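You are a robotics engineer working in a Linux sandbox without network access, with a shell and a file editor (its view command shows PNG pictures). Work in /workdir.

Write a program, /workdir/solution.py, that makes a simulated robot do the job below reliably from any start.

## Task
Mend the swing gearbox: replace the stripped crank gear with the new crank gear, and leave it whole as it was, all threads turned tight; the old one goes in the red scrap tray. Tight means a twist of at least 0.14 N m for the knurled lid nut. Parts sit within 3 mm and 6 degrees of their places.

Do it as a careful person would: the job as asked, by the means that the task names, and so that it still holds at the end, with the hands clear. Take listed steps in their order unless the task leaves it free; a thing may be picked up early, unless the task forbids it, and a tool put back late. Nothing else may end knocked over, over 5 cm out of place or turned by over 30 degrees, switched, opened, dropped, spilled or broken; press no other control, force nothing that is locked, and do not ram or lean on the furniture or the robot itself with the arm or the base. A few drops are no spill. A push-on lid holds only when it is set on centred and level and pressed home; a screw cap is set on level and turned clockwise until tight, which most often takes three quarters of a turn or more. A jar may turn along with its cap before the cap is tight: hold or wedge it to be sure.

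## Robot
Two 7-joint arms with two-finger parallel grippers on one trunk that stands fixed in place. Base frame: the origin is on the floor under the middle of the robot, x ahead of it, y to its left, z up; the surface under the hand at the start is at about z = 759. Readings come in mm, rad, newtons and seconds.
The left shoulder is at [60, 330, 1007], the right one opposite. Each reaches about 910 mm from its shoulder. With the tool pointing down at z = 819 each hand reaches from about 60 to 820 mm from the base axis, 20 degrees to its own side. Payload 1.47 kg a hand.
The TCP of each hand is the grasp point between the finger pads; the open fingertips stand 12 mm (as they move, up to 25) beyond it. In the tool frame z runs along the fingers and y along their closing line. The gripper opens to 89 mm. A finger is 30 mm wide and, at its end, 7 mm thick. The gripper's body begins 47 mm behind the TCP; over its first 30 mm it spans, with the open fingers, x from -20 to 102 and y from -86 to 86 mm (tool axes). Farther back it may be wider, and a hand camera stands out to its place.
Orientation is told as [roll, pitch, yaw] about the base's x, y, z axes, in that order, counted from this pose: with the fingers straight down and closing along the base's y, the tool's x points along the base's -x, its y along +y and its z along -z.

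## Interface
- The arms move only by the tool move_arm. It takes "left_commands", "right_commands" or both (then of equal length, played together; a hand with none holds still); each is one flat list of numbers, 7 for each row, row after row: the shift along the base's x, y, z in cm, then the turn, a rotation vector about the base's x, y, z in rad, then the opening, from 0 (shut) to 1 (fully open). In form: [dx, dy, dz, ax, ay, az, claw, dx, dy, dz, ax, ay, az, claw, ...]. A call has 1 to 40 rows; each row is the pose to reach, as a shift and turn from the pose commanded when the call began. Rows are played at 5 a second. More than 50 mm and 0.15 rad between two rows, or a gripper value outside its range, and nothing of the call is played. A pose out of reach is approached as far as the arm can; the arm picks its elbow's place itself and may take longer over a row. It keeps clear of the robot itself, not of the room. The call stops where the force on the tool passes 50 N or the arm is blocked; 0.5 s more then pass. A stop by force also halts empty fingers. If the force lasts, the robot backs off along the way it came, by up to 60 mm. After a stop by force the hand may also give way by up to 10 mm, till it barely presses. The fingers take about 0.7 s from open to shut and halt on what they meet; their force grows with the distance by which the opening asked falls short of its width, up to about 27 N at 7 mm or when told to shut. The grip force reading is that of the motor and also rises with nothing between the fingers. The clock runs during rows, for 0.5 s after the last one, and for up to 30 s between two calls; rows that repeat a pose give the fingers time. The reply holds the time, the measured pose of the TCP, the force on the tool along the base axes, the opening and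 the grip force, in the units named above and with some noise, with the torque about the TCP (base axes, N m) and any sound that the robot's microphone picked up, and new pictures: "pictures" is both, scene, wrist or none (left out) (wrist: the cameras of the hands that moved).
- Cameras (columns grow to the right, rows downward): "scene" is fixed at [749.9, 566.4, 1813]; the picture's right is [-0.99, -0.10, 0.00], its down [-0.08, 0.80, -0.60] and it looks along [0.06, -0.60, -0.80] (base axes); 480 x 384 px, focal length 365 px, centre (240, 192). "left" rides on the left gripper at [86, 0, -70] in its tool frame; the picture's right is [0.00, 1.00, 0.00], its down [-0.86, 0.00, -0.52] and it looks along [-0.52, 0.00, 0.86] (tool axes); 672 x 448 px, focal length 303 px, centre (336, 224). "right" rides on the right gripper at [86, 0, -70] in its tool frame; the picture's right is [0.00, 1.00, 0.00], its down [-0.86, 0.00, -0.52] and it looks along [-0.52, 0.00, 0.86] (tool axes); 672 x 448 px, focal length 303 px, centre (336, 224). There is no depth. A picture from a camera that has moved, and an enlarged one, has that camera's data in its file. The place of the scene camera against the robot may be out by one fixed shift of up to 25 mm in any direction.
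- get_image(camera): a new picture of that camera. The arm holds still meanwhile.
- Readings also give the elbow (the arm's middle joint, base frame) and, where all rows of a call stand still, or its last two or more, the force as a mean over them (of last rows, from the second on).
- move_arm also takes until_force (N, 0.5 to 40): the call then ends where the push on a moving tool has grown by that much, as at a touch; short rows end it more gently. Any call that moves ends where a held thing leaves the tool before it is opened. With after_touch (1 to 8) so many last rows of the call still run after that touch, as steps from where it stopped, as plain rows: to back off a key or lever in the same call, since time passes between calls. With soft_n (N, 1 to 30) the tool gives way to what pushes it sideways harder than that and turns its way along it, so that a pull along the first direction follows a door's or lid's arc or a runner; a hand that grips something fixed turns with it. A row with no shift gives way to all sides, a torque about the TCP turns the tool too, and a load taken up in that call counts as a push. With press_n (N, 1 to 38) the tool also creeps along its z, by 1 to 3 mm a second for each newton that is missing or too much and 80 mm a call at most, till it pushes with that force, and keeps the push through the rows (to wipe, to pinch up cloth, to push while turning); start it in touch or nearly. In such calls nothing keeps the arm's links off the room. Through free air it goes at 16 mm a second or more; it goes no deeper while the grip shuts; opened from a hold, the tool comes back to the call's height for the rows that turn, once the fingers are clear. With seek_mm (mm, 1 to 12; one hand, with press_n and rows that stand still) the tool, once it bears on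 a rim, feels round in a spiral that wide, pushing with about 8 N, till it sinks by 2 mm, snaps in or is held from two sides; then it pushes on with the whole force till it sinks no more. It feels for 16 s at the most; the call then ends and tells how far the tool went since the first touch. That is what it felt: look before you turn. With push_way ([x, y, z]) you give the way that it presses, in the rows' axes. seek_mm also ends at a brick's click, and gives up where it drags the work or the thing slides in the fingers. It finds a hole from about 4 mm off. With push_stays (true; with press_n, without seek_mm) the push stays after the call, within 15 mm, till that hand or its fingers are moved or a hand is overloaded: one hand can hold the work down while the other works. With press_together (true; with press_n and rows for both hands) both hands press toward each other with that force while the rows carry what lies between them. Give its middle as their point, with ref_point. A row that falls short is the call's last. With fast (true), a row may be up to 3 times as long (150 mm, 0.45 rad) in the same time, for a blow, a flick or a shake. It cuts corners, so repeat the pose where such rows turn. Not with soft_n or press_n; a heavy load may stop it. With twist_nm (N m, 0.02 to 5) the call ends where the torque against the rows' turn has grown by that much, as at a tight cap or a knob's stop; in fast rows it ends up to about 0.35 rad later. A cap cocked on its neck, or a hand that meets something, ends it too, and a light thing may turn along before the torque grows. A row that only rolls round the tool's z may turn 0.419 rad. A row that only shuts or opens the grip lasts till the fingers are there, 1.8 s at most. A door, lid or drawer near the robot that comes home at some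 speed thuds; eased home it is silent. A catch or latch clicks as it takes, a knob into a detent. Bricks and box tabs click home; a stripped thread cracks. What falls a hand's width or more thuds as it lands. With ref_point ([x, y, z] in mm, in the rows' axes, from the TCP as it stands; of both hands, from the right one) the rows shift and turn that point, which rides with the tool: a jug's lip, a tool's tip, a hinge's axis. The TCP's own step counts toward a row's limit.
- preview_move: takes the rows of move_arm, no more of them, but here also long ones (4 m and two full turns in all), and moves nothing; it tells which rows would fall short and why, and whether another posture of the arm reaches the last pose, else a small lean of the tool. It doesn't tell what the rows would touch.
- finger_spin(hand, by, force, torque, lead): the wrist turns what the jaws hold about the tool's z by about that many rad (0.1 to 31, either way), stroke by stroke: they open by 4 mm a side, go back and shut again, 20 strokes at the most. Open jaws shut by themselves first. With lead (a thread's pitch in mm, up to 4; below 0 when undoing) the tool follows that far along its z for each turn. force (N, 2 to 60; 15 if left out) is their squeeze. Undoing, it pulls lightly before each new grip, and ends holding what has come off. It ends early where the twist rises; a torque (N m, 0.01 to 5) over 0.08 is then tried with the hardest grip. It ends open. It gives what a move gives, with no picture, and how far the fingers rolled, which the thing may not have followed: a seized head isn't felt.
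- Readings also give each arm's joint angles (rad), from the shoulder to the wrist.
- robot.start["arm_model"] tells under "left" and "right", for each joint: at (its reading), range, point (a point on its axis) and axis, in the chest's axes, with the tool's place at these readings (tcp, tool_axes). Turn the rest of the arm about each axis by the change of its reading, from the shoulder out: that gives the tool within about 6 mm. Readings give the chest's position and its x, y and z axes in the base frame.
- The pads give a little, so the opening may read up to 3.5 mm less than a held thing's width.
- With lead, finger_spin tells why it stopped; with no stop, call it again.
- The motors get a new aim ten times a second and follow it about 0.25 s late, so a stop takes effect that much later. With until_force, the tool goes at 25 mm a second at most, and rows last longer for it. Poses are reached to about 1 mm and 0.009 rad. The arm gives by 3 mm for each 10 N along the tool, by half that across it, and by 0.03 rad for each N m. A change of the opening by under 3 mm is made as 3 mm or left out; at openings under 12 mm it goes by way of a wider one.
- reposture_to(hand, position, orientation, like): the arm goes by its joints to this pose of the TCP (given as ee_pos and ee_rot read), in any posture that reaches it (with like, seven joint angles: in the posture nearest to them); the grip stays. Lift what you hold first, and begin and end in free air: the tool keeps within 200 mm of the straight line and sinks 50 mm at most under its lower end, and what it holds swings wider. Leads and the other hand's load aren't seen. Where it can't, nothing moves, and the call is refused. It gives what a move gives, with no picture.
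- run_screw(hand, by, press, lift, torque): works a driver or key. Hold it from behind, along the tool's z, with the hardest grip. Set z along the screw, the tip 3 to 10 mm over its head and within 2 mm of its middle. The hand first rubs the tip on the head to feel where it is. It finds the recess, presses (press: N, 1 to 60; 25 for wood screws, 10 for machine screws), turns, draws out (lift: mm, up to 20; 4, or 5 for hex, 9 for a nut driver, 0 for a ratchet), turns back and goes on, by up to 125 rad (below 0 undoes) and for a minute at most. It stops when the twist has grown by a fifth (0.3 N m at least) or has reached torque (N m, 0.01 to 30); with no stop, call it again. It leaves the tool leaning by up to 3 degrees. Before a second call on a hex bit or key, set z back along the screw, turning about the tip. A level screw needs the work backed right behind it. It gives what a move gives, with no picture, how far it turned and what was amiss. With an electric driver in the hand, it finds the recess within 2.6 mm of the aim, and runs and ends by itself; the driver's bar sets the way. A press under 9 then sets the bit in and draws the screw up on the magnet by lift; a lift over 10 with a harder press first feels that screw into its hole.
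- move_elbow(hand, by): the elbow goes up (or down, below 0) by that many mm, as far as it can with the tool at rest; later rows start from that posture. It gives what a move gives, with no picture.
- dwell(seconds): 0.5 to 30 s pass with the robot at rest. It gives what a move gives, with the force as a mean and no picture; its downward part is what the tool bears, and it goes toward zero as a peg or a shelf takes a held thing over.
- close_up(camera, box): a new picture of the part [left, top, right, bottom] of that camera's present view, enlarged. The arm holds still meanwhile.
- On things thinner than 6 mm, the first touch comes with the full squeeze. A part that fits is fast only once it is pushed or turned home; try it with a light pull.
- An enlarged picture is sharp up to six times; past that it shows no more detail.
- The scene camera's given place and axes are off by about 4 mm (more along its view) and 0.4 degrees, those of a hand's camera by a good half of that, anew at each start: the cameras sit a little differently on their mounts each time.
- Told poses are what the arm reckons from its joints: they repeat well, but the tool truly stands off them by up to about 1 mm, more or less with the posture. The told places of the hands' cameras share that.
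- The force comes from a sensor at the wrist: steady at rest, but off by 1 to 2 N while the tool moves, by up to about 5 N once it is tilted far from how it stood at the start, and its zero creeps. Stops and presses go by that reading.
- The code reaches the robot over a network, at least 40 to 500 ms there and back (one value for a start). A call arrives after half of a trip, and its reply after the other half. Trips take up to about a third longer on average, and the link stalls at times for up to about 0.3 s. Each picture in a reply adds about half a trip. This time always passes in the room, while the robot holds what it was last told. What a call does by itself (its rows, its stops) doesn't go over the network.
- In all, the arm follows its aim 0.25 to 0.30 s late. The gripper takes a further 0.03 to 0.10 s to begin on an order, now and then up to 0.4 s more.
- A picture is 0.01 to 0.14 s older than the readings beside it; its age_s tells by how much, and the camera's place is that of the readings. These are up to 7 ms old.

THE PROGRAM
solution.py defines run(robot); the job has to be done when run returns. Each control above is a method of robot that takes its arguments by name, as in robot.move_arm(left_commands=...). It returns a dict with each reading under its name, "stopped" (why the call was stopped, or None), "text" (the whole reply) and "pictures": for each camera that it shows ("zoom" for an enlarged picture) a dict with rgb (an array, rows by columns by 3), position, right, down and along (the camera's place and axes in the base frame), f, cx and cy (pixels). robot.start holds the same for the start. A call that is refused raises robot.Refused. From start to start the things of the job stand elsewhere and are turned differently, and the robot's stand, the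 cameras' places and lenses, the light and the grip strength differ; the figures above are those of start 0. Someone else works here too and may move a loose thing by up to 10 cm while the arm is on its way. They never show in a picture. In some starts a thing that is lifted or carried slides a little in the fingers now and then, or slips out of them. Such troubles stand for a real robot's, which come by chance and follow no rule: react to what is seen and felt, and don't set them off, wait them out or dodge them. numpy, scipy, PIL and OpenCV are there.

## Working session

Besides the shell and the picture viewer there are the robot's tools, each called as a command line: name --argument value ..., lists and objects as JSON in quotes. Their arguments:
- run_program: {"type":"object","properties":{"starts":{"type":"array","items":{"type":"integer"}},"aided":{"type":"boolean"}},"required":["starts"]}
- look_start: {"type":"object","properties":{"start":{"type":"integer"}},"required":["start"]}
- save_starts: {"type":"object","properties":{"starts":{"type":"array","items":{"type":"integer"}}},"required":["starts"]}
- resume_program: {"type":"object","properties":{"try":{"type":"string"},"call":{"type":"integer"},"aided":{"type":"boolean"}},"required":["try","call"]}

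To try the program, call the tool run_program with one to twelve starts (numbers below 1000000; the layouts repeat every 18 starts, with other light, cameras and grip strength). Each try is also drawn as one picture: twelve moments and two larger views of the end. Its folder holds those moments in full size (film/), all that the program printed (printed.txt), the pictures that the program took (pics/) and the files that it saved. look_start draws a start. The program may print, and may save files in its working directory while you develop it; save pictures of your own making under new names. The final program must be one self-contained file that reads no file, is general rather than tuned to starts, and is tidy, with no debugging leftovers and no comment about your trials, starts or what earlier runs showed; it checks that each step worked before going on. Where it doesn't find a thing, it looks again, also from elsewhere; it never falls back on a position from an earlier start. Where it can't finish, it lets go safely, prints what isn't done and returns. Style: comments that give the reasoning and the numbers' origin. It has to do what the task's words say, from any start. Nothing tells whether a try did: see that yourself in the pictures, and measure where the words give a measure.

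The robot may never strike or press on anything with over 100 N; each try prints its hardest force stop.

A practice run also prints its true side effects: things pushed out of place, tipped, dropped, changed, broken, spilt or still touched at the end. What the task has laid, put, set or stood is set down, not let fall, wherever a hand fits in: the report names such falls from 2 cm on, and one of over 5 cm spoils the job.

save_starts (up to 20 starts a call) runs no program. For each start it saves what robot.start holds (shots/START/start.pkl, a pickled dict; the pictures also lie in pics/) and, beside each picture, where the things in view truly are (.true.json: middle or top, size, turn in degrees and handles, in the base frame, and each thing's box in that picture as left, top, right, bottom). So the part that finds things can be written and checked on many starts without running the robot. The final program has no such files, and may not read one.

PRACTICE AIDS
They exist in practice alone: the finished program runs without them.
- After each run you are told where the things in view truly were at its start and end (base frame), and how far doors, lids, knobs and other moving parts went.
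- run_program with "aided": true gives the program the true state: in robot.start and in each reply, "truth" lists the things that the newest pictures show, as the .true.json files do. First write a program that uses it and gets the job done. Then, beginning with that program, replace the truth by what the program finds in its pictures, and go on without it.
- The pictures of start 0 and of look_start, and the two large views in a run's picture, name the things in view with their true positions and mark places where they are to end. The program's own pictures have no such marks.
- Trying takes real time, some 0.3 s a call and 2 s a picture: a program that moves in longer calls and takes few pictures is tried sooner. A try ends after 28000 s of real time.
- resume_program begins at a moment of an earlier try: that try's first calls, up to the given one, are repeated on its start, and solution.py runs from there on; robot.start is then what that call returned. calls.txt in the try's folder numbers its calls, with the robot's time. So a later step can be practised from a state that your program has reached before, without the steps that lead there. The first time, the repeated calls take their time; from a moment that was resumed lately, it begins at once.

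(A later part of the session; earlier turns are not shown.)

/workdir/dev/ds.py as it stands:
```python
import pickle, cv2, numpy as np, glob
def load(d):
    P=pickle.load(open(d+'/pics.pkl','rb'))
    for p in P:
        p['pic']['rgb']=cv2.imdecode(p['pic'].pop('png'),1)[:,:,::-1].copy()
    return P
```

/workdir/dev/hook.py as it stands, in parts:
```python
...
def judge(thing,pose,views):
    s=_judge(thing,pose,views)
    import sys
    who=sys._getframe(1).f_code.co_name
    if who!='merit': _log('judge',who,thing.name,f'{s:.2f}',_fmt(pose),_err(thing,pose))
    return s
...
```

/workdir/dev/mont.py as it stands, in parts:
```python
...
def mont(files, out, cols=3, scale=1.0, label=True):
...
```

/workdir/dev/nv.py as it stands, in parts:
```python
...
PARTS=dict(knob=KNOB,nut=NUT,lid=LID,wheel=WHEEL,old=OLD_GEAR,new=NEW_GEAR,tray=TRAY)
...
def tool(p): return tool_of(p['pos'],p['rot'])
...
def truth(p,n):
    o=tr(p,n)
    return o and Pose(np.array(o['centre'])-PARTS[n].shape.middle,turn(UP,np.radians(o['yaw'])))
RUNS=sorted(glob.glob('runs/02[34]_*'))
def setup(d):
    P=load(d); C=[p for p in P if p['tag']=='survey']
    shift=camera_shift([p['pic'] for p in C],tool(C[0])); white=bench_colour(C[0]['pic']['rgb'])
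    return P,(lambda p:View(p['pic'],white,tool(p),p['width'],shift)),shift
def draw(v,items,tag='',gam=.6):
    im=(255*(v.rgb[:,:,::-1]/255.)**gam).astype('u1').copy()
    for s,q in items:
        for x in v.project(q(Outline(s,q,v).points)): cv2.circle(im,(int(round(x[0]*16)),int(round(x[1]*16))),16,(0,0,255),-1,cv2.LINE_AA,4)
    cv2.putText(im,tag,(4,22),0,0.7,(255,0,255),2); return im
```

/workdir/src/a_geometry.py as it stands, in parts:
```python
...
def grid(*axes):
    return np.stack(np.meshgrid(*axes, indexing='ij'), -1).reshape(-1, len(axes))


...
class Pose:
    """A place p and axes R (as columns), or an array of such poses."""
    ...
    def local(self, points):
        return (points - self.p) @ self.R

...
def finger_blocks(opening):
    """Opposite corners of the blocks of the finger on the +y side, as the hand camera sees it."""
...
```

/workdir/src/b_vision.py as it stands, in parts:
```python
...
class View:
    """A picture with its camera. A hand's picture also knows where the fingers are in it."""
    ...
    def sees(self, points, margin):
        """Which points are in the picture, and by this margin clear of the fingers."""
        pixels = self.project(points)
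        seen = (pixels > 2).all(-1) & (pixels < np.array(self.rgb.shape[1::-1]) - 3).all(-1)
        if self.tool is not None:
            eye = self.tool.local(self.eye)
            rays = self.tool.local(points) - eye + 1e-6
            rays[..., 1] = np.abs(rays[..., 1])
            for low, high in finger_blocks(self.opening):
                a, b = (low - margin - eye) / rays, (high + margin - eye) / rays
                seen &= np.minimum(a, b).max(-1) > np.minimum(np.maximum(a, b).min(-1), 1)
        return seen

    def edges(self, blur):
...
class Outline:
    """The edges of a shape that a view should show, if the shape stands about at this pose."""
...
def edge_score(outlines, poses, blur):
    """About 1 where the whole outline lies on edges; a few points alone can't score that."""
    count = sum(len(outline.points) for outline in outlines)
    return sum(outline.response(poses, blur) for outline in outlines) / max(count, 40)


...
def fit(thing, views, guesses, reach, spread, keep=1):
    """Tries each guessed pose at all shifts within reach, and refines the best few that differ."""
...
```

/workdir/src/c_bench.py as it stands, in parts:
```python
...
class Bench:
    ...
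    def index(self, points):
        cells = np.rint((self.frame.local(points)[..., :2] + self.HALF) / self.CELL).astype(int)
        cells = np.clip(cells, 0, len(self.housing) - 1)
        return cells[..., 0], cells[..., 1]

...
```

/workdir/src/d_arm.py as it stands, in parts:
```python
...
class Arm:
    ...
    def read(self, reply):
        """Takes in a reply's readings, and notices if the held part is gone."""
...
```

```bash
cd /workdir; cut -c1-230 runs/029_start0/log.txt | head -230
```

```text
> survey 
 > first_sight 
 < first_sight [<[606. -40. 759.] hd -87 tilt 0.0>,[v,v]] 1.1s 
 > withdraw right 
  #1 t4.8 r 13r <[ 249.2 -420.  1096.9] yaw -91 lean 0> F [-0.1  0.1  0. ] w 88.7 j [-0.4   1.84 -1.35]  
 #2 t12.6 l 35r <[ 597.9  135.4 1048.3] yaw -87 lean 0> F [-0.1  0.  -0.1] w 88.7 j [0.13 1.44 1.88]  
 #3 pic 0
 #4 t14.3 l 4r <[ 603.     9.8 1049.3] yaw -87 lean 0> F [0.  0.  0.1] w 88.7 j [0.18 1.59 2.07]  
 #5 pic 1
 #6 t15.9 l 4r <[ 564.3  -79.  1043.3] yaw -87 lean 12> F [0.1 0.  0. ] w 88.7 j [0.14 1.21 2.23]  
 #7 pic 2
 #8 t20.1 l 5r <[611.6 -26.8 913.9] yaw -93 lean 0> F [0.  0.2 0.3] w 88.7 j [0.18 1.26 2.01]  
 #9 pic 3
 #10 t24.1 l 16r <[611.4 -27.6 915.1] yaw 147 lean 0> F [0.1 0.  0.2] w 88.7 j [-0.07  1.26  0.04]  
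 #11 pic 4
 #12 t28.3 l 17r <[611.2 -26.4 913.1] yaw 27 lean 0> F [0.1 0.1 0.1] w 88.7 j [-0.33  1.28 -1.94]  
 #13 pic 5
 > measure_gearbox [v,v,v] {'rise': 20}
  judge measure_gearbox knob 1.13 <[608.1 -64.1 833.2] hd 0 tilt 0.0> ERR [ 0.1  -1.15  0.18]
  judge measure_gearbox lid nut 1.02 <[609.8  -5.2 831.3] hd 0 tilt 0.0> ERR [-0.18 -0.23  0.26]
 > touch_bench 
  #14 t38.5 l 37r <[529.5 -63.  798.4] yaw -89 lean 0> F [0.1 0.  0.3] w 0.0 j [0.19 0.89 2.16]  
  #15 t40.5 l 9r <[529.8 -63.1 783.4] yaw -90 lean 0> F [0.1 0.2 0.6] w 0.0 j [0.2  0.86 2.15] {'until_force': 2} ["stopped in row 7 (left hand): the force on the tool changed by as much as was asked; the commanded pose now lies o
  #16 t41.4 l 1r <[529.9 -63.1 783.4] yaw -90 lean 0> F [0.1 0.1 0.3] w 0.0 j [0.2  0.86 2.15]  
 < touch_bench 759.10 0.1s 
 > measure_gearbox [v,v,v] {'rise': 0}
  judge measure_gearbox knob 1.13 <[608.1 -64.2 833.1] hd 0 tilt 0.0> ERR [ 0.08 -1.19  0.1 ]
  judge measure_gearbox lid nut 1.02 <[609.8  -5.3 831.1] hd 0 tilt 0.0> ERR [-0.17 -0.26  0.1 ]
 > find_tray [v,v,v] 
  > fit_tray [v,v,v] [508.6   58.62 767.1 ] 
   judge <genexpr> scrap tray 1.38 <[505.4  47.4 759.1] hd 88 tilt 0.0> ERR [0.41 0.37 0.6 ]
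   judge <genexpr> scrap tray 1.12 <[496.1  55.  759.1] hd -2 tilt 0.0> ERR [-8.95  7.97  0.6 ]
  < fit_tray True 0.8s 
 > find new crank gear [v,v,v] 
  #17 t45.7 l 5r <[530.  -63.3 884.9] yaw -90 lean 0> F [0.3 0.1 0.1] w 0.0 j [0.15 1.07 2.18]  
  #18 t47.9 l 8r <[645.5 126.5 846.4] yaw -79 lean 0> F [0.1 0.1 0.3] w 88.7 j [0.23 1.02 1.96]  
  #19 pic 6
  #20 t52.1 l 17r <[644.9 125.5 847. ] yaw 161 lean 0> F [0.3 0.2 0.3] w 88.7 j [-0.04  1.01  0.03]  
  #21 pic 7
  #22 t56.3 l 17r <[645.1 126.3 848.1] yaw 41 lean 0> F [0.2 0.2 0.5] w 88.7 j [-0.32  1.03 -1.91]  
  #23 pic 8
  recognise new crank gear [641.1  129.87 767.1 ] 1.11 <[644.6 137.9 758.9] hd 52 tilt 2.6> ERR [-2.   -0.61 -0.11]
 < find None 6.9s 
< survey None 14.7s 
> take_off knob 
 > plain_way knob 
 < plain_way <[ 0.  0. 35.] yaw 0 lean 0> 0.0s 
 > take knob <[ 0.  0. 35.] yaw 0 lean 0> 40 22 
  #24 t63.6 l 3r <[644.1 125.9 895.5] yaw 41 lean 0> F [0.2 0.3 0.2] w 88.7 j [-0.29  1.14 -1.93]  
  #25 t70.2 l 30r <[608.5 -63.6 912.6] yaw -90 lean 0> F [0.1 0.  0.1] w 40.3 j [0.14 1.32 2.13]  
  > inspect knob <[608.1 -63.7 833.1] hd -90 tilt 0.0> [8,8,0] [2,2,0.00,0.00,0.00,0.05] 
   #26 pic 9
   judge inspect knob 1.90 <[608.  -63.8 833.1] hd -90 tilt 0.0> ERR [-0.04 -0.79  0.1 ]
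  < inspect <[608.  -63.8 833.1] hd -90 tilt 0.0> 0.3s ERR [-0.04 -0.79  0.1 ]
  #27 t71.6 l 2r <[607.9 -63.7 898.5] yaw -89 lean 0> F [0.3 0.3 0.3] w 40.3 j [0.14 1.29 2.14]  
  #28 t72.7 l 2r <[607.6 -63.6 898.2] yaw -90 lean 0> F [0.2 0.3 0.3] w 40.3 j [0.15 1.27 2.13]  
  #29 t75.7 l 12r <[608.1 -63.6 867.9] yaw -90 lean 0> F [0.3 0.3 0.4] w 40.0 j [0.15 1.2  2.12] {'until_force': 5} 
  #30 t77.3 l 3r <[608.  -63.6 868. ] yaw -90 lean 0> F [-0.3  0.5  0.7] w 22.0 j [0.15 1.2  2.12]  
  > inspect knob <[608.1 -63.8 833.1] hd -90 tilt 0.0> [4,4,0] [1,1,0.00,0.00,0.00,0.03] 
   #31 pic 10
   judge inspect knob 1.06 <[608.  -64.1 833.1] hd -90 tilt 0.0> ERR [ 0.04 -1.1   0.1 ]
  < inspect <[608.  -64.1 833.1] hd -90 tilt 0.0> 0.3s ERR [ 0.04 -1.1   0.1 ]
  #32 t80.0 l 8r <[608.4 -63.9 887.1] yaw -90 lean 0> F [0.1 0.3 0. ] w 22.0 j [0.15 1.25 2.13] {'until_force': 16} ['heard: pop']
 > set_aside 
  > resting_place left knob <[-0.5 -0.  34.9] yaw -0 lean 0> 40 [0. 0. 1.] <[608.4 -63.9 887.1] yaw -90 lean 0> 
  < resting_place <[520.3 -97.2 759.1] hd -105 tilt 0.0> 0.1s 
  > set_down <[520.3 -97.2 759.1] hd -105 tilt 0.0> 
   #33 t81.1 l 2r <[608.1 -64.2 892.7] yaw -90 lean 0> F [0.2 0.  0.2] w 22.0 j [0.15 1.26 2.13]  
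   #34 t83.6 l 9r <[520.2 -96.5 818.9] yaw -105 lean 0> F [0.2 0.4 0.1] w 22.0 j [0.1  0.96 2.  ]  
   #35 t86.4 l 13r <[521.1 -97.1 793.5] yaw -105 lean 0> F [0.3 0.2 0.5] w 22.0 j [0.11 0.92 2.  ] {'until_force': 3} ["stopped in row 11 (left hand): the force on the tool changed by as much as was asked; the commanded pose now l
   > let_go <[520.3 -97.2 759.1] hd -90 tilt 0.0> 
    #36 t87.9 l 3r <[521.  -96.2 793.5] yaw -105 lean 0> F [0.2 0.2 0.2] w 40.0 j [0.11 0.91 1.99]  
    #37 t89.1 l 3r <[521.2 -96.3 838.7] yaw -105 lean 0> F [0.4 0.3 0.2] w 40.0 j [0.1 1.  2. ]  
 > plain_way knob 
 < plain_way <[ 0.  0. 35.] yaw -45 lean 0> 0.0s 
> take_off lid nut 
 > plain_way lid nut 
 < plain_way <[ 0.  0. 32.] yaw 0 lean 0> 0.0s 
 > take lid nut <[ 0.  0. 32.] yaw 0 lean 0> 36 21.30 
  #38 t90.3 l 3r <[520.7 -95.8 887.5] yaw -105 lean 0> F [0.3 0.3 0.2] w 40.0 j [0.09 1.11 2.  ]  
  #39 t91.8 l 4r <[610.1  -6.1 908. ] yaw -90 lean 0> F [0.4 0.3 0.1] w 36.0 j [0.14 1.21 2.05]  
  > inspect lid nut <[609.8  -5.7 831.1] hd -90 tilt 0.0> [8,8,0] [2,2,0.00,0.00,0.00,0.05] 
   #40 pic 11
   judge inspect lid nut 1.64 <[609.8  -5.5 831.1] hd -90 tilt 0.0> ERR [-0.18 -0.52  0.1 ]
  < inspect <[609.8  -5.5 831.1] hd -90 tilt 0.0> 0.3s ERR [-0.18 -0.52  0.1 ]
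  #41 t93.2 l 2r <[609.8  -5.5 893.3] yaw -90 lean 0> F [0.2 0.2 0.3] w 36.0 j [0.14 1.17 2.05]  
  #42 t96.3 l 12r <[610.   -5.4 863.2] yaw -90 lean 0> F [0.4 0.1 0.3] w 36.0 j [0.15 1.1  2.04] {'until_force': 5} 
  #43 t169.7 l 0r <[609.3  -4.7 865.9] yaw -40 lean 1> F [0.5 0.  0.2] w 32.5 j [0.26 1.1  2.85] {'by': -30, 'lead': -0.8, 'force': 30} ['fingers rolled: -16.581', 'strokes: 6']
  #44 t214.0 l 0r <[609.8  -5.6 872.2] yaw -40 lean 1> F [ 0.9  0.2 -0.1] w 21.2 j [0.25 1.11 2.85] {'by': -30, 'lead': -0.8, 'force': 30} ['fingers rolled: -9.425', 'strokes: 4', 'stopped: it has come off its thread and is still 
  #45 t215.2 l 3r <[609.7  -5.5 872. ] yaw -40 lean 1> F [ 0.9  0.1 -0.1] w 21.2 j [0.25 1.11 2.85]  
  > inspect lid nut <[610.   -5.4 840.2] hd -90 tilt 0.0> [4,4,0] [1,1,0.00,0.00,0.00,0.03] 
   #46 pic 12
   judge inspect lid nut 1.50 <[608.9  -3.8 840.2] hd -90 tilt 0.0> ERR [-1.11  1.19  1.2 ]
  < inspect <[608.9  -3.8 840.2] hd -90 tilt 0.0> 0.3s ERR [-1.11  1.19  1.2 ]
  #47 t216.9 l 3r <[609.6  -5.3 878.3] yaw -40 lean 1> F [ 0.6  0.3 -0.3] w 21.2 j [0.25 1.12 2.85] {'until_force': 16} 
 > set_aside 
  > resting_place left lid nut <[ 1.7  0.8 31.8] yaw 49 lean 1> 36 [0. 0. 1.] <[609.6  -5.3 878.3] yaw -40 lean 1> 
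  < resting_place <[603.4  71.2 759.1] hd -105 tilt 0.0> 0.1s 
  > set_down <[603.4  71.2 759.1] hd -105 tilt 0.0> 
   #48 t218.0 l 2r <[609.7  -5.6 883.7] yaw -40 lean 1> F [ 0.9  0.2 -0.3] w 21.2 j [0.25 1.14 2.85]  
   #49 t220.3 l 8r <[603.5  69.3 815.6] yaw -55 lean 1> F [ 1.2  0.4 -0.4] w 21.2 j [0.24 0.89 2.48]  
   #50 t223.1 l 13r <[604.2  68.9 792.1] yaw -55 lean 1> F [1.1 0.3 0.4] w 21.2 j [0.26 0.84 2.46] {'until_force': 3} ["stopped in row 11 (left hand): the force on the tool changed by as much as was asked; the commanded pose now l
   > let_go <[603.4  71.2 759.1] hd -90 tilt 0.0> 
    #51 t224.5 l 3r <[604.2  68.9 792.1] yaw -55 lean 1> F [1.  0.4 0.3] w 36.5 j [0.26 0.84 2.46]  
    #52 t225.7 l 3r <[603.   70.2 837.6] yaw -55 lean 1> F [0.7 0.4 0.1] w 36.5 j [0.23 0.93 2.48]  
 > plain_way lid nut 
 < plain_way <[ 0.  0. 32.] yaw 15 lean 0> 0.0s 
> take_off lid 
 > plain_way lid 
 < plain_way <[ 0.  0. 26.] yaw 0 lean 0> 0.0s 
 > take lid <[ 0.  0. 26.] yaw 0 lean 0> 72 56 
  #53 t226.8 l 2r <[603.1  69.5 866.6] yaw -55 lean 1> F [0.9 0.4 0.2] w 36.5 j [0.21 0.99 2.49]  
  #54 t228.6 l 6r <[609.9 -42.6 886.3] yaw -90 lean 0> F [0.9 0.1 0.3] w 72.5 j [0.15 1.22 2.1 ]  
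  > inspect lid <[610.  -42.7 815.1] hd -90 tilt 0.0> [8,8,0] [2,2,0.00,0.00,0.00,0.05] 
   #55 pic 13
   judge inspect lid 1.74 <[610.1 -42.3 815.1] hd -90 tilt 0.0> ERR [ 0.13 -0.25  0.1 ]
  < inspect <[610.1 -42.3 815.1] hd -90 tilt 0.0> 0.3s ERR [ 0.13 -0.25  0.1 ]
  #56 t230.1 l 2r <[610.2 -42.5 871.2] yaw -90 lean 0> F [0.6 0.5 0.2] w 72.5 j [0.14 1.17 2.09]  
  #57 t233.1 l 12r <[610.4 -41.8 841.5] yaw -90 lean 0> F [0.8 0.1 0.4] w 72.5 j [0.15 1.12 2.09] {'until_force': 5} 
  #58 t234.5 l 3r <[610.3 -41.9 841.8] yaw -90 lean 0> F [0.7 0.2 0.2] w 56.0 j [0.15 1.12 2.09]  
  > inspect lid <[610.2 -42.3 815.1] hd -90 tilt 0.0> [4,4,0] [1,1,0.00,0.00,0.00,0.03] 
   #59 pic 14
   judge inspect lid 1.30 <[610.1 -42.6 815.1] hd -90 tilt 0.0> ERR [ 0.12 -0.56  0.1 ]
  < inspect <[610.1 -42.6 815.1] hd -90 tilt 0.0> 0.4s ERR [ 0.12 -0.56  0.1 ]
  #60 t237.7 l 10r <[610.2 -42.3 866.4] yaw -90 lean 0> F [ 0.6  0.2 -0.7] w 56.0 j [0.15 1.18 2.09] {'until_force': 16} 
 > set_aside 
  > resting_place left lid <[-0.7  0.2 26.7] yaw 0 lean 0> 72 [0. 0. 1.] <[610.2 -42.3 866.4] yaw -90 lean 0> 
  < resting_place <[723.2 119.8 759.1] hd -105 tilt 0.0> 0.1s 
  > set_down <[723.2 119.8 759.1] hd -105 tilt 0.0> 
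   #61 t238.8 l 2r <[610.1 -42.4 885.6] yaw -90 lean 0> F [1.  0.4 0.1] w 56.0 j [0.15 1.22 2.09]  
   #62 t241.9 l 11r <[723.5 120.7 809.9] yaw -105 lean 0> F [0.8 0.4 0.1] w 35.1 j [0.15 1.17 1.56]  ['stopped in row 11 (left hand): the held thing left the tool; the commanded pose is now the measured one']
  ! set_down Setback('it slipped out of the fingers')
 ! set_aside Setback('it slipped out of the fingers')
! take_off Setback('it slipped out of the fingers')
> take_off lid 
 > find lid 
  #63 t243.0 l 2r <[723.1 120.8 821.5] yaw -105 lean 0> F [0.9 0.4 0.4] w 0.0 j [0.15 1.19 1.56]  
  #64 t245.2 l 7r <[ 609.1  132.5 1049.1] yaw -90 lean 0> F [0.7 0.5 0.3] w 88.7 j [0.1  1.46 1.86]  
  #65 pic 15
  #66 t246.9 l 4r <[ 609.7    6.9 1049.2] yaw -90 lean 0> F [0.8 0.5 0.3] w 88.7 j [0.11 1.61 2.06]  
  #67 pic 16
  #68 t248.6 l 4r <[ 565.7  -81.6 1043.1] yaw -90 lean 11> F [0.8 0.3 0.4] w 88.7 j [0.08 1.23 2.21]  
  #69 pic 17
  #70 t252.1 l 8r <[714.4  95.7 877.4] yaw -79 lean 0> F [0.8 0.4 0.5] w 88.7 j [0.18 1.33 2.03]  
  #71 pic 18
  #72 t256.3 l 17r <[713.7  95.4 877.3] yaw 160 lean 0> F [0.8 0.4 0.6] w 88.7 j [-0.1   1.32  0.04]  
  #73 pic 19
  #74 t260.2 l 16r <[713.8  95.6 877. ] yaw 40 lean 0> F [0.9 0.5 0.4] w 88.7 j [-0.37  1.34 -1.95]  
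  #75 pic 20
  recognise lid [713.85 103.37 767.1 ] 1.34 <[720.3 121.  760.1] hd -105 tilt 1.2> ERR [-0.83 -0.01  1.09]
 < find None 17.4s 
 > plain_way lid 
 < plain_way <[ 0.  0. 26.] yaw 0 lean 0> 0.0s 
< take_off None 17.4s 
> take_off worm wheel 
 > plain_way worm wheel 
 < plain_way <[ 0.   0.  42.5] yaw 0 lean 0> 0.0s 
 > take worm wheel <[ 0.   0.  42.5] yaw 0 lean 0> 28 13 
  #76 t277.3 l 2r <[713.8  95.6 877. ] yaw 40 lean 0> F [0.8 0.5 0.3] w 88.7 j [-0.37  1.34 -1.95]  
  #77 t284.0 l 30r <[608.8 -63.7 886.6] yaw -90 lean 0> F [0.7 0.4 0.5] w 28.4 j [0.16 1.25 2.12]  
  > inspect worm wheel <[608.1 -63.7 799.1] hd -90 tilt 0.0> [8,8,0] [2,2,0.00,0.00,0.00,0.05] 
   #78 pic 21
   judge inspect worm wheel 1.31 <[607.7 -63.5 799.1] hd -90 tilt 0.0> ERR [-0.34 -0.5   0.1 ]
  < inspect <[607.7 -63.5 799.1] hd -90 tilt 0.0> 0.4s ERR [-0.34 -0.5   0.1 ]
  #79 t285.5 l 2r <[607.4 -63.9 871.9] yaw -90 lean 0> F [1.  0.4 0.5] w 28.4 j [0.16 1.22 2.12]  
  #80 t286.5 l 2r <[607.5 -63.9 871.8] yaw -90 lean 1> F [0.9 0.2 0.3] w 28.4 j [0.16 1.23 2.12]  
  #81 t287.5 l 2r <[608.  -62.9 871.7] yaw -89 lean 0> F [1.  0.3 0.6] w 28.4 j [0.16 1.21 2.13]  
  #82 t290.6 l 12r <[607.6 -63.1 841.2] yaw -90 lean 0> F [0.6 0.1 0.5] w 28.4 j [0.17 1.15 2.12] {'until_force': 5} 
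  #83 t292.2 l 3r <[607.7 -63.1 841.2] yaw -90 lean 0> F [1.3 0.4 0.5] w 12.8 j [0.17 1.15 2.12]  
  > inspect worm wheel <[607.7 -63.5 799.1] hd -90 tilt 0.0> [4,4,0] [1,1,0.00,0.00,0.00,0.03] 
   #84 pic 22
   judge inspect worm wheel 0.46 <[607.9 -63.4 799.1] hd -90 tilt 0.0> ERR [-0.09 -0.4   0.1 ]
  #85 t297.1 l 19r <[608.  -63.3 894.3] yaw -90 lean 0> F [0.9 0.4 0.3] w 12.8 j [0.16 1.27 2.12] {'until_force': 16} 
 > set_aside 
  > resting_place left worm wheel <[-0.4  0.  42.1] yaw -0 lean 0> 28 [0. 0. 1.] <[608.  -63.3 894.3] yaw -90 lean 0> 
  < resting_place <[ 520.5 -157.2  759.1] hd -90 tilt 0.0> 0.1s 
  > set_down <[ 520.5 -157.2  759.1] hd -90 tilt 0.0> 
   #86 t298.3 l 2r <[608.  -63.5 900.7] yaw -90 lean 0> F [0.7 0.3 0.4] w 12.8 j [0.16 1.29 2.12]  
   #87 t300.7 l 9r <[ 519.9 -157.1  826.1] yaw -90 lean 0> F [0.8 0.3 0.4] w 12.8 j [0.15 1.1  2.31]  
   #88 t303.5 l 13r <[ 520.  -156.6  801.1] yaw -90 lean 0> F [0.8 0.3 1. ] w 12.8 j [0.16 1.05 2.31] {'until_force': 3} ["stopped in row 11 (left hand): the force on the tool changed by as much as was asked; the commanded pose no
   > let_go <[ 520.5 -157.2  759.1] hd -90 tilt 0.0> 
    #89 t304.9 l 3r <[ 520.  -156.6  801.1] yaw -90 lean 0> F [0.8 0.2 0.3] w 28.4 j [0.16 1.05 2.31]  
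    #90 t306.2 l 3r <[ 520.2 -156.9  846.6] yaw -90 lean 0> F [0.7 0.3 0.4] w 28.4 j [0.15 1.14 2.31]  
 > plain_way worm wheel 
 < plain_way <[ 0.   0.  42.5] yaw 0 lean 0> 0.0s 
> scrap 
 > plain_way stripped crank gear 
 < plain_way <[ 0.  0. 38.] yaw 0 lean 0> 0.0s 
 > take stripped crank gear <[ 0.  0. 38.] yaw 0 lean 0> 28 13 
  #91 t307.4 l 2r <[ 520.1 -156.1  890.6] yaw -90 lean 0> F [0.9 0.2 0.5] w 28.4 j [0.14 1.24 2.32]  
  #92 t309.4 l 7r <[608.5 -37.3 882.5] yaw -90 lean 0> F [0.7 0.2 0.4] w 28.4 j [0.16 1.19 2.08]  
  > inspect stripped crank gear <[608.  -36.7 799.1] hd -90 tilt 0.0> [8,8,0] [2,2,0.00,0.00,0.00,0.05] 
   #93 pic 23
   judge inspect stripped crank gear 1.64 <[608.3 -36.4 799.1] hd -90 tilt 0.0> ERR [ 0.26 -0.39  0.1 ]
  < inspect <[608.3 -36.4 799.1] hd -90 tilt 0.0> 0.4s ERR [ 0.26 -0.39  0.1 ]
  #94 t311.0 l 2r <[607.3 -36.4 866.4] yaw -89 lean 0> F [0.7 0.2 0.5] w 28.4 j [0.16 1.15 2.09]  
  #95 t312.0 l 2r <[608.5 -36.2 867.3] yaw -90 lean 0> F [0.8 0.3 0.4] w 28.4 j [0.16 1.16 2.08]  
  #96 t315.1 l 12r <[608.9 -36.6 837.3] yaw -90 lean 0> F [0.8 0.4 0.6] w 28.4 j [0.17 1.09 2.08] {'until_force': 5} 
  #97 t316.7 l 3r <[608.1 -36.4 836.9] yaw -90 lean 0> F [-1.3  0.6  0.7] w 12.8 j [0.16 1.08 2.08]  
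  > inspect stripped crank gear <[608.3 -36.4 799.1] hd -90 tilt 0.0> [4,4,0] [1,1,0.00,0.00,0.00,0.03] 
   #98 pic 24
   judge inspect stripped crank gear 0.75 <[608.6 -36.8 799.1] hd -90 tilt 0.0> ERR [ 0.59 -0.85  0.1 ]
  #99 t319.9 l 10r <[609.3 -36.4 864.7] yaw -90 lean 0> F [0.7 0.3 0.4] w 12.8 j [0.16 1.15 2.08] {'until_force': 16} 
 #100 t320.9 l 2r <[608.6 -36.2 889.7] yaw -90 lean 0> F [0.9 0.4 0.3] w 12.8 j [0.15 1.2  2.08]  
 #101 t322.3 l 4r <[505.6  46.9 898.8] yaw -90 lean 0> F [0.9 0.3 0.4] w 12.8 j [0.08 0.96 2.08]  
 #102 pic 25
 > fit_tray [v] [505.41  47.37 759.1 ] 
  judge <genexpr> scrap tray 1.40 <[504.5  43.8 759.1] hd 88 tilt 0.0> ERR [-0.47 -3.23  0.6 ]
  judge <genexpr> scrap tray 1.23 <[494.1  54.  759.1] hd -1 tilt 0.0> ERR [-10.93   6.99   0.6 ]
 < fit_tray True 0.5s 
 > resting_place left stripped crank gear <[ 0.  -0.2 37.8] yaw -0 lean 0> 28 [0. 0. 1.] <[505.6  46.9 898.8] yaw -90 lean 0> 4 
 < resting_place <[503.6  46.8 763.1] hd -90 tilt 0.0> 0.1s 
 > set_down <[503.6  46.8 763.1] hd -90 tilt 0.0> 
  #103 t324.3 l 3r <[503.   46.8 825.6] yaw -90 lean 0> F [0.8 0.3 0.2] w 12.8 j [0.11 0.78 2.06]  
  #104 t327.1 l 13r <[503.3  46.7 800.6] yaw -90 lean 0> F [0.6 0.2 0.6] w 12.8 j [0.13 0.72 2.05] {'until_force': 3} ["stopped in row 11 (left hand): the force on the tool changed by as much as was asked; the commanded pose now l
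  > let_go <[503.6  46.8 763.1] hd -90 tilt 0.0> 
   #105 t328.5 l 3r <[503.4  46.8 800.6] yaw -90 lean 0> F [0.6 0.3 0.6] w 28.4 j [0.13 0.72 2.05]  
   #106 t329.7 l 3r <[503.4  46.9 845.7] yaw -90 lean 0> F [0.9 0.2 0.5] w 28.4 j [0.1  0.83 2.07]  
 #107 t331.0 l 3r <[503.5  46.6 906.4] yaw -90 lean 1> F [0.8 0.3 0.4] w 88.7 j [0.07 0.97 2.1 ]  
 > inspect stripped crank gear <[503.6  46.8 763.1] hd -90 tilt 0.0> [8,8,0] [2,2,0,0,0,0] 
  #108 pic 26
  judge inspect stripped crank gear 1.82 <[503.5  46.8 763.1] hd -90 tilt 0.0> ERR [-0.45 -0.18  0.09]
 < inspect <[503.5  46.8 763.1] hd -90 tilt 0.0> 0.4s ERR [-0.45 -0.18  0.09]
 #109 pic 27
 > fit_tray [v] [504.53  43.77 759.1 ] 
  judge <genexpr> scrap tray 1.40 <[504.9  49.1 759.1] hd 88 tilt 0.0> ERR [-0.15  2.13  0.6 ]
  judge <genexpr> scrap tray 1.23 <[493.   54.4 759.1] hd -1 tilt 0.0> ERR [-12.02   7.35   0.6 ]
 < fit_tray True 0.5s 
> put_on new crank gear 
 > plain_way new crank gear 
```

View /workdir/runs/029_start0/film.png

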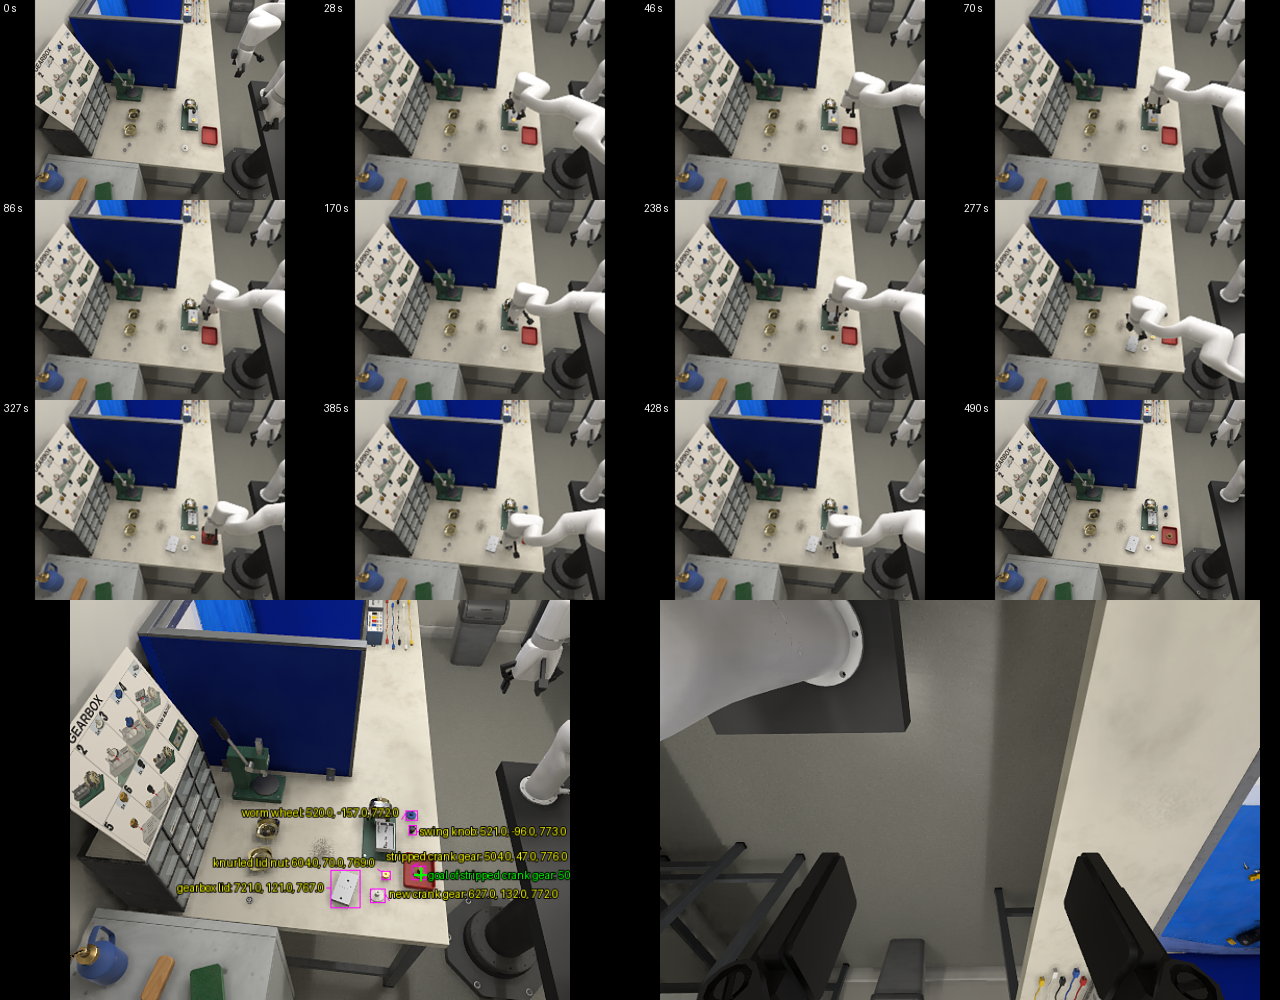

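```bash
cd /workdir; cut -c1-200 runs/029_start0/log.txt | sed -n 230,275p; grep "judge inspect new" runs/029_start0/log.txt
cat > dev/hv.py <<'E'
exec(open('dev/nv.py').read())
def hload(d):
    P=load(d); S=pickle.load(open(d+'/state.pkl','rb'))
    def vw(i):
        p=P[i]; w,s=S['cal'][p['side']]
        return View(p['pic'],w,Pose(*p['tool']),p['width'],s)
    return P,vw,Pose(*S['frame'])
E
cat > /tmp/h1.py <<'E'
exec(open('dev/hv.py').read())
P,vw,F=hload('runs/029_start0')
ims=[]
for i,n in ((10,'knob'),(12,'nut'),(22,'wheel'),(24,'old'),(29,'new'),(30,'new')):
    v=vw(i); q=truth(P[i],n)
    ims.append(draw(v,[(PARTS[n].shape,q)],f'{i} {judge(PARTS[n],q,[v]):.2f}'))
mont(ims,'v/a.png',3,.75)
E
python /tmp/h1.py
```

```text
 > plain_way new crank gear 
 < plain_way <[ 0.  0. 38.] yaw 15 lean 0> 0.0s 
 > take new crank gear <[ 0.  0. 38.] yaw 15 lean 0> 28 13 
  #110 t334.1 l 6r <[645.5 137.8 841.8] yaw -75 lean 1> F [0.7 0.4 0.6] w 27.5 j [0.22 1.   2.02]  
  > inspect new crank gear <[645.  137.4 759.1] hd -90 tilt 0.0> [8,8,0] [2,2,0.00,0.00,0.00,0.05] 
   #111 pic 28
   judge inspect new crank gear 1.55 <[647.4 137.8 759.1] hd -90 tilt 0.0> ERR [ 0.37 -0.18  0.1 ]
  < inspect <[647.4 137.8 759.1] hd -90 tilt 0.0> 0.4s ERR [ 0.37 -0.18  0.1 ]
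  #112 t335.7 l 2r <[647.6 137.7 827.1] yaw -75 lean 0> F [1.1 0.2 0.9] w 27.5 j [0.22 0.97 2.02]  
  #113 t338.7 l 12r <[647.1 137.3 796.6] yaw -74 lean 0> F [0.7 0.1 0.8] w 27.5 j [0.24 0.9  2.02] {'until_force': 5} 
  #114 t340.1 l 3r <[647.2 137.2 796.7] yaw -74 lean 0> F [0.7 0.1 0.8] w 13.9 j [0.24 0.9  2.02]  
  > inspect new crank gear <[647.1 137.7 759.1] hd -90 tilt 0.0> [4,4,0] [1,1,0.00,0.00,0.00,0.03] 
   #115 pic 29
   judge inspect new crank gear 0.64 <[647.2 137.2 759.1] hd -90 tilt 0.0> ERR [ 0.24 -0.77  0.1 ]
  #116 t342.3 l 5r <[647.1 137.3 806.6] yaw -74 lean 0> F [0.7 0.3 0.4] w 13.9 j [0.24 0.92 2.02] {'until_force': 16} 
 > insert new crank gear <[608.3 -36.4 799.1] hd -90 tilt 0.0> 
  #117 t343.9 l 5r <[647.  137.1 890.5] yaw -74 lean 0> F [0.9 0.3 0.3] w 13.9 j [0.2  1.1  2.04]  
  #118 t345.7 l 5r <[608.2 -37.  897.6] yaw -90 lean 0> F [0.8 0.3 0.3] w 13.9 j [0.15 1.23 2.09]  
  > inspect new crank gear <[608.1 -36.3 860. ] hd -105 tilt 0.4> [0,0,8] [0.40,0.40,3,0.03,0.03,0] 
   #119 pic 30
   judge inspect new crank gear 0.75 <[608.1 -36.1 860. ] hd -105 tilt 1.0> ERR [ 0.22 -0.3  -0.03]
 ! insert Setback('the new crank gear does not sit straight in the fingers')
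! put_on Setback('the new crank gear does not sit straight in the fingers')
> set_aside 
 > resting_place left new crank gear <[ 0.5  0.1 37.6] yaw 15 lean 0> 28 [0. 0. 1.] <[608.2 -37.  897.6] yaw -90 lean 0> 
 < resting_place <[627.2 131.4 759.1] hd -105 tilt 0.0> 0.1s 
 > set_down <[627.2 131.4 759.1] hd -105 tilt 0.0> 
  #120 t349.0 l 10r <[626.9 131.5 821.4] yaw -89 lean 0> F [0.9 0.2 0.6] w 13.9 j [0.18 0.9  1.81]  
  #121 t351.6 l 13r <[627.6 131.  796.9] yaw -89 lean 0> F [0.7 0.2 1. ] w 13.9 j [0.2  0.85 1.8 ] {'until_force': 3} ["stopped in row 10 (left hand): the force on the tool changed by as much as was a
  > let_go <[627.2 131.4 759.1] hd -90 tilt 0.0> 
   #122 t353.1 l 3r <[627.6 131.  796.9] yaw -89 lean 0> F [0.8 0.1 0.7] w 28.1 j [0.2  0.85 1.8 ]  
   #123 t354.3 l 2r <[626.8 131.1 841.8] yaw -89 lean 0> F [1.1 0.2 0.5] w 28.1 j [0.17 0.95 1.81]  
> put_on new crank gear 
 > plain_way new crank gear 
 < plain_way <[ 0.  0. 38.] yaw 15 lean 0> 0.0s 
 > take new crank gear <[ 0.  0. 38.] yaw 15 lean 0> 28 13 
  #124 t355.5 l 3r <[627.4 131.2 842. ] yaw -75 lean 0> F [0.7 0.1 0.5] w 28.1 j [0.21 0.96 2.05]  
  > inspect new crank gear <[627.2 131.4 759.1] hd -90 tilt 0.0> [8,8,0] [2,2,0.00,0.00,0.00,0.05] 
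   #125 pic 31
   judge inspect new crank gear 1.55 <[627.5 131.7 759.1] hd -90 tilt 0.0> ERR [-0.47 -0.33  0.1 ]
  < inspect <[627.5 131.7 759.1] hd -90 tilt 0.0> 0.4s ERR [-0.47 -0.33  0.1 ]
  #126 t357.1 l 2r <[627.5 132.  827.3] yaw -75 lean 0> F [ 0.6 -0.1  0.6] w 28.1 j [0.21 0.93 2.05]  
  #127 t360.1 l 12r <[627.4 131.7 796.4] yaw -75 lean 0> F [0.8 0.2 0.5] w 28.1 j [0.23 0.86 2.03] {'until_force': 5} 
  #128 t361.5 l 3r <[627.4 131.6 796.5] yaw -75 lean 0> F [0.8 0.2 0.6] w 13.6 j [0.23 0.86 2.03]  
  > inspect new crank gear <[627.4 131.6 759.1] hd -90 tilt 0.0> [4,4,0] [1,1,0.00,0.00,0.00,0.03] 
   #129 pic 32
   judge inspect new crank gear 1.55 <[647.4 137.8 759.1] hd -90 tilt 0.0> ERR [ 0.37 -0.18  0.1 ]
   judge inspect new crank gear 0.64 <[647.2 137.2 759.1] hd -90 tilt 0.0> ERR [ 0.24 -0.77  0.1 ]
   judge inspect new crank gear 0.75 <[608.1 -36.1 860. ] hd -105 tilt 1.0> ERR [ 0.22 -0.3  -0.03]
   judge inspect new crank gear 1.55 <[627.5 131.7 759.1] hd -90 tilt 0.0> ERR [-0.47 -0.33  0.1 ]
   judge inspect new crank gear 0.52 <[625.9 136.  759.1] hd -90 tilt 0.0> ERR [-1.07  4.97  0.1 ]
   judge inspect new crank gear 0.78 <[608.4 -36.9 860.1] hd -105 tilt 0.5> ERR [-0.61  0.03  1.09]
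   judge inspect new crank gear 1.52 <[627.1 130.9 759.1] hd -90 tilt 0.0> ERR [ 0.09 -0.08  0.1 ]
   judge inspect new crank gear 0.62 <[627.4 130.8 759.1] hd -90 tilt 0.0> ERR [ 0.38 -0.23  0.1 ]
   judge inspect new crank gear 0.81 <[608.  -35.9 860.3] hd -104 tilt 1.0> ERR [-0.23 -0.02  1.33]
   judge inspect new crank gear 1.56 <[627.6 131.6 759.1] hd -90 tilt 0.0> ERR [-0.39 -0.41  0.1 ]
   judge inspect new crank gear 0.56 <[625.4 135.9 759.1] hd -90 tilt 0.0> ERR [-1.62  4.91  0.1 ]
   judge inspect new crank gear 0.74 <[608.1 -36.9 860.1] hd -104 tilt 0.5> ERR [0.24 0.04 0.13]
   judge inspect new crank gear 1.56 <[627.4 131.1 759.1] hd -90 tilt 0.0> ERR [0.45 0.08 0.1 ]
   judge inspect new crank gear 0.58 <[628.1 131.1 759.1] hd -90 tilt 0.0> ERR [0.09 0.13 0.1 ]
   judge inspect new crank gear 0.77 <[608.  -37.3 860.1] hd -104 tilt 0.5> ERR [ 0.08 -0.2   1.08]
   judge inspect new crank gear 1.57 <[627.4 132.  759.1] hd -90 tilt 0.0> ERR [0.37 0.03 0.1 ]
   judge inspect new crank gear 0.64 <[627.4 132.1 759.1] hd -90 tilt 0.0> ERR [-0.62 -0.88  0.1 ]
   judge inspect new crank gear 0.77 <[607.4 -36.3 859.8] hd -105 tilt 0.2> ERR [-0.6  -0.38  0.84]
   judge inspect new crank gear 1.58 <[627.7 132.  759.1] hd -90 tilt 0.0> ERR [-0.28  0.03  0.1 ]
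   judge inspect new crank gear 0.52 <[626.  137.  759.1] hd -90 tilt 0.0> ERR [-1.98  4.95  0.1 ]
   judge inspect new crank gear 0.75 <[608.6 -36.3 860.3] hd -105 tilt 0.8> ERR [-0.49 -0.52  0.28]
```

View /workdir/v/a.png

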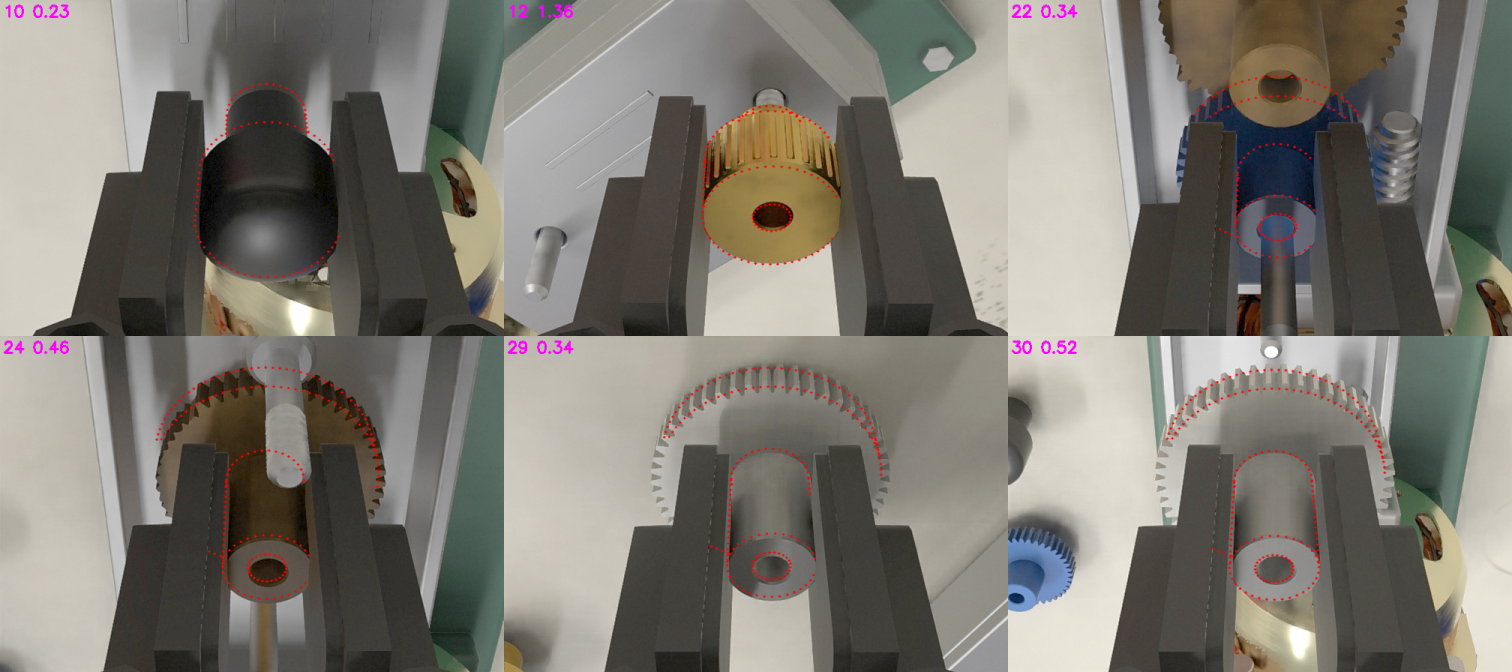

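```bash
cd /workdir; python - <<'E'
p='src/b_vision.py'; s=open(p).read()
old=s[s.index("            eye = self.tool.local(self.eye)\n"):s.index("        return seen\n")]
new='''            local = self.tool.local(points)
            # Each point is tested against the finger on its own side, mirrored to +y.
            mirror = np.where([False, True, False] & (local < 0), -1, 1)
            eye = self.tool.local(self.eye) * mirror
            rays = local * mirror - eye + 1e-6
            for low, high in finger_blocks(self.opening):
                a, b = (low - margin - eye) / rays, (high + margin - eye) / rays
                seen &= np.minimum(a, b).max(-1) > np.minimum(np.maximum(a, b).min(-1), 1)
'''
s=s.replace(old,new); open(p,'w').write(s)
E
cat > /tmp/h1.py <<'E'
exec(open('dev/hv.py').read())
P,vw,F=hload('runs/029_start0')
ims=[]
for i,n in ((10,'knob'),(12,'nut'),(22,'wheel'),(24,'old'),(29,'new'),(28,'new')):
    v=vw(i); q=truth(P[i],n)
    im=draw(v,[(PARTS[n].shape,q)],f'{i} {judge(PARTS[n],q,[v]):.2f}')
    px=grid(np.arange(448),np.arange(672))[:,::-1]
    pts=v.eye+np.c_[(px-v.centre)/v.focal,np.ones(len(px))]@v.axes*150
    m=v.sees(pts,0).reshape(448,672).astype('u1')
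    im[cv2.morphologyEx(m,cv2.MORPH_GRADIENT,np.ones((2,2)))>0]=(0,255,0)
    ims.append(im)
print(v.tool.local(v.eye))
mont(ims,'v/a.png',3,.75)
E
python /tmp/h1.py
```

```text
[ 86.94  -2.31 -69.46]
```

View /workdir/v/a.png

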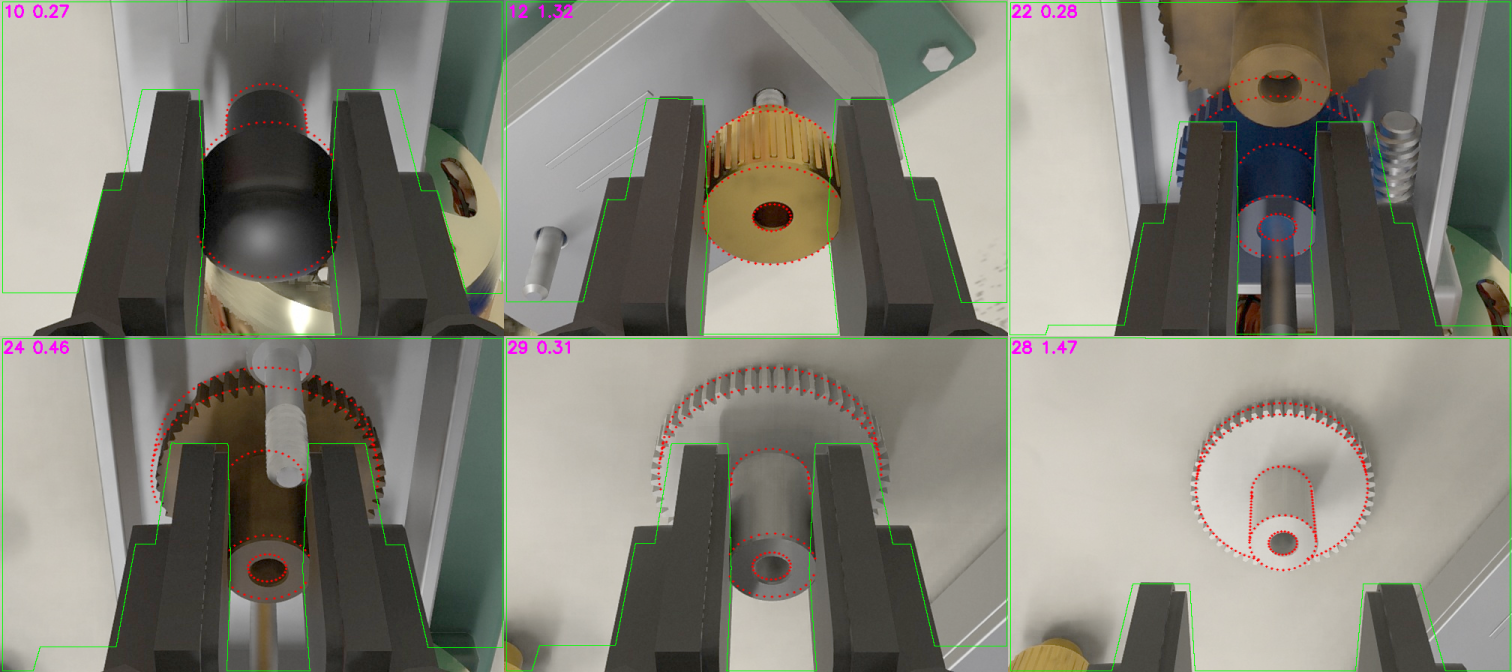

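```bash
cd /workdir; cat > /tmp/h2.py <<'E'
exec(open('dev/nv.py').read())
import collections
R=collections.defaultdict(list)
rng=np.random.default_rng(0)
for d in RUNS:
    P,vw,sh=setup(d)
    for p in P:
        t=p['tag'].split('_')
        if t[0]=='over' and t[1] in PARTS:
            n=t[1]; part=PARTS[n]; q=truth(p,n)
            if q is None or p['width']<5: continue
            v=vw(p)
            g=q+np.array([*rng.normal(0,.4,2),rng.uniform(-1,6)])
            f=fit(part,[v],[g],[0,0,8],np.array([.4,.4,3,.03,.03,0]))[0]
            e=edge_score([Outline(part.shape,f,v)],f[None],.25)[0]; j=judge(part,f,[v])
            T=v.tool
            R[n].append([e,j-e,*(T.R.T@(f(part.shape.middle)-q(part.shape.middle))),np.degrees(f.tilt)])
for n,r in R.items():
    r=np.array(r); print(n,len(r),'\n min',r.min(0),'\n med',np.median(r,0),'\n max',r.max(0),'\n sd ',r.std(0))
E
python /tmp/h2.py
```

```text
new 15 
 min [ 0.68 -0.03 -0.4  -0.91 -2.1   0.34] 
 med [ 0.77 -0.01  0.29  0.04 -0.54  0.76] 
 max [0.83 0.05 0.96 0.89 1.16 2.66] 
 sd  [0.05 0.02 0.36 0.42 0.68 0.73]
wheel 14 
 min [ 0.94  0.02 -0.48 -0.78 -1.79  0.55] 
 med [ 0.99  0.09  0.02  0.02 -0.66  1.01] 
 max [1.03 0.15 0.55 0.38 0.11 1.62] 
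 sd  [0.03 0.04 0.25 0.35 0.52 0.28]
lid 16 
 min [ 0.99  0.4  -0.72 -0.75 -1.57  0.15] 
 med [ 1.11  0.47 -0.19 -0.01 -0.26  0.46] 
 max [1.17 0.54 0.95 0.59 1.14 0.69] 
 sd  [0.05 0.04 0.51 0.37 0.67 0.16]
nut 16 
 min [ 1.24  0.04 -1.   -0.7  -1.25  0.52] 
 med [ 1.29  0.33 -0.43 -0.06 -0.3   0.81] 
 max [1.33 0.57 0.37 0.57 0.73 1.43] 
 sd  [0.03 0.13 0.4  0.33 0.47 0.24]
knob 15 
 min [ 1.11  0.23 -1.16 -1.3  -0.6   0.28] 
 med [ 1.16  0.27 -0.44  0.01  0.45  0.49] 
 max [ 1.19  0.44 -0.07  0.47  1.81  0.99] 
 sd  [0.02 0.06 0.31 0.51 0.58 0.23]
```

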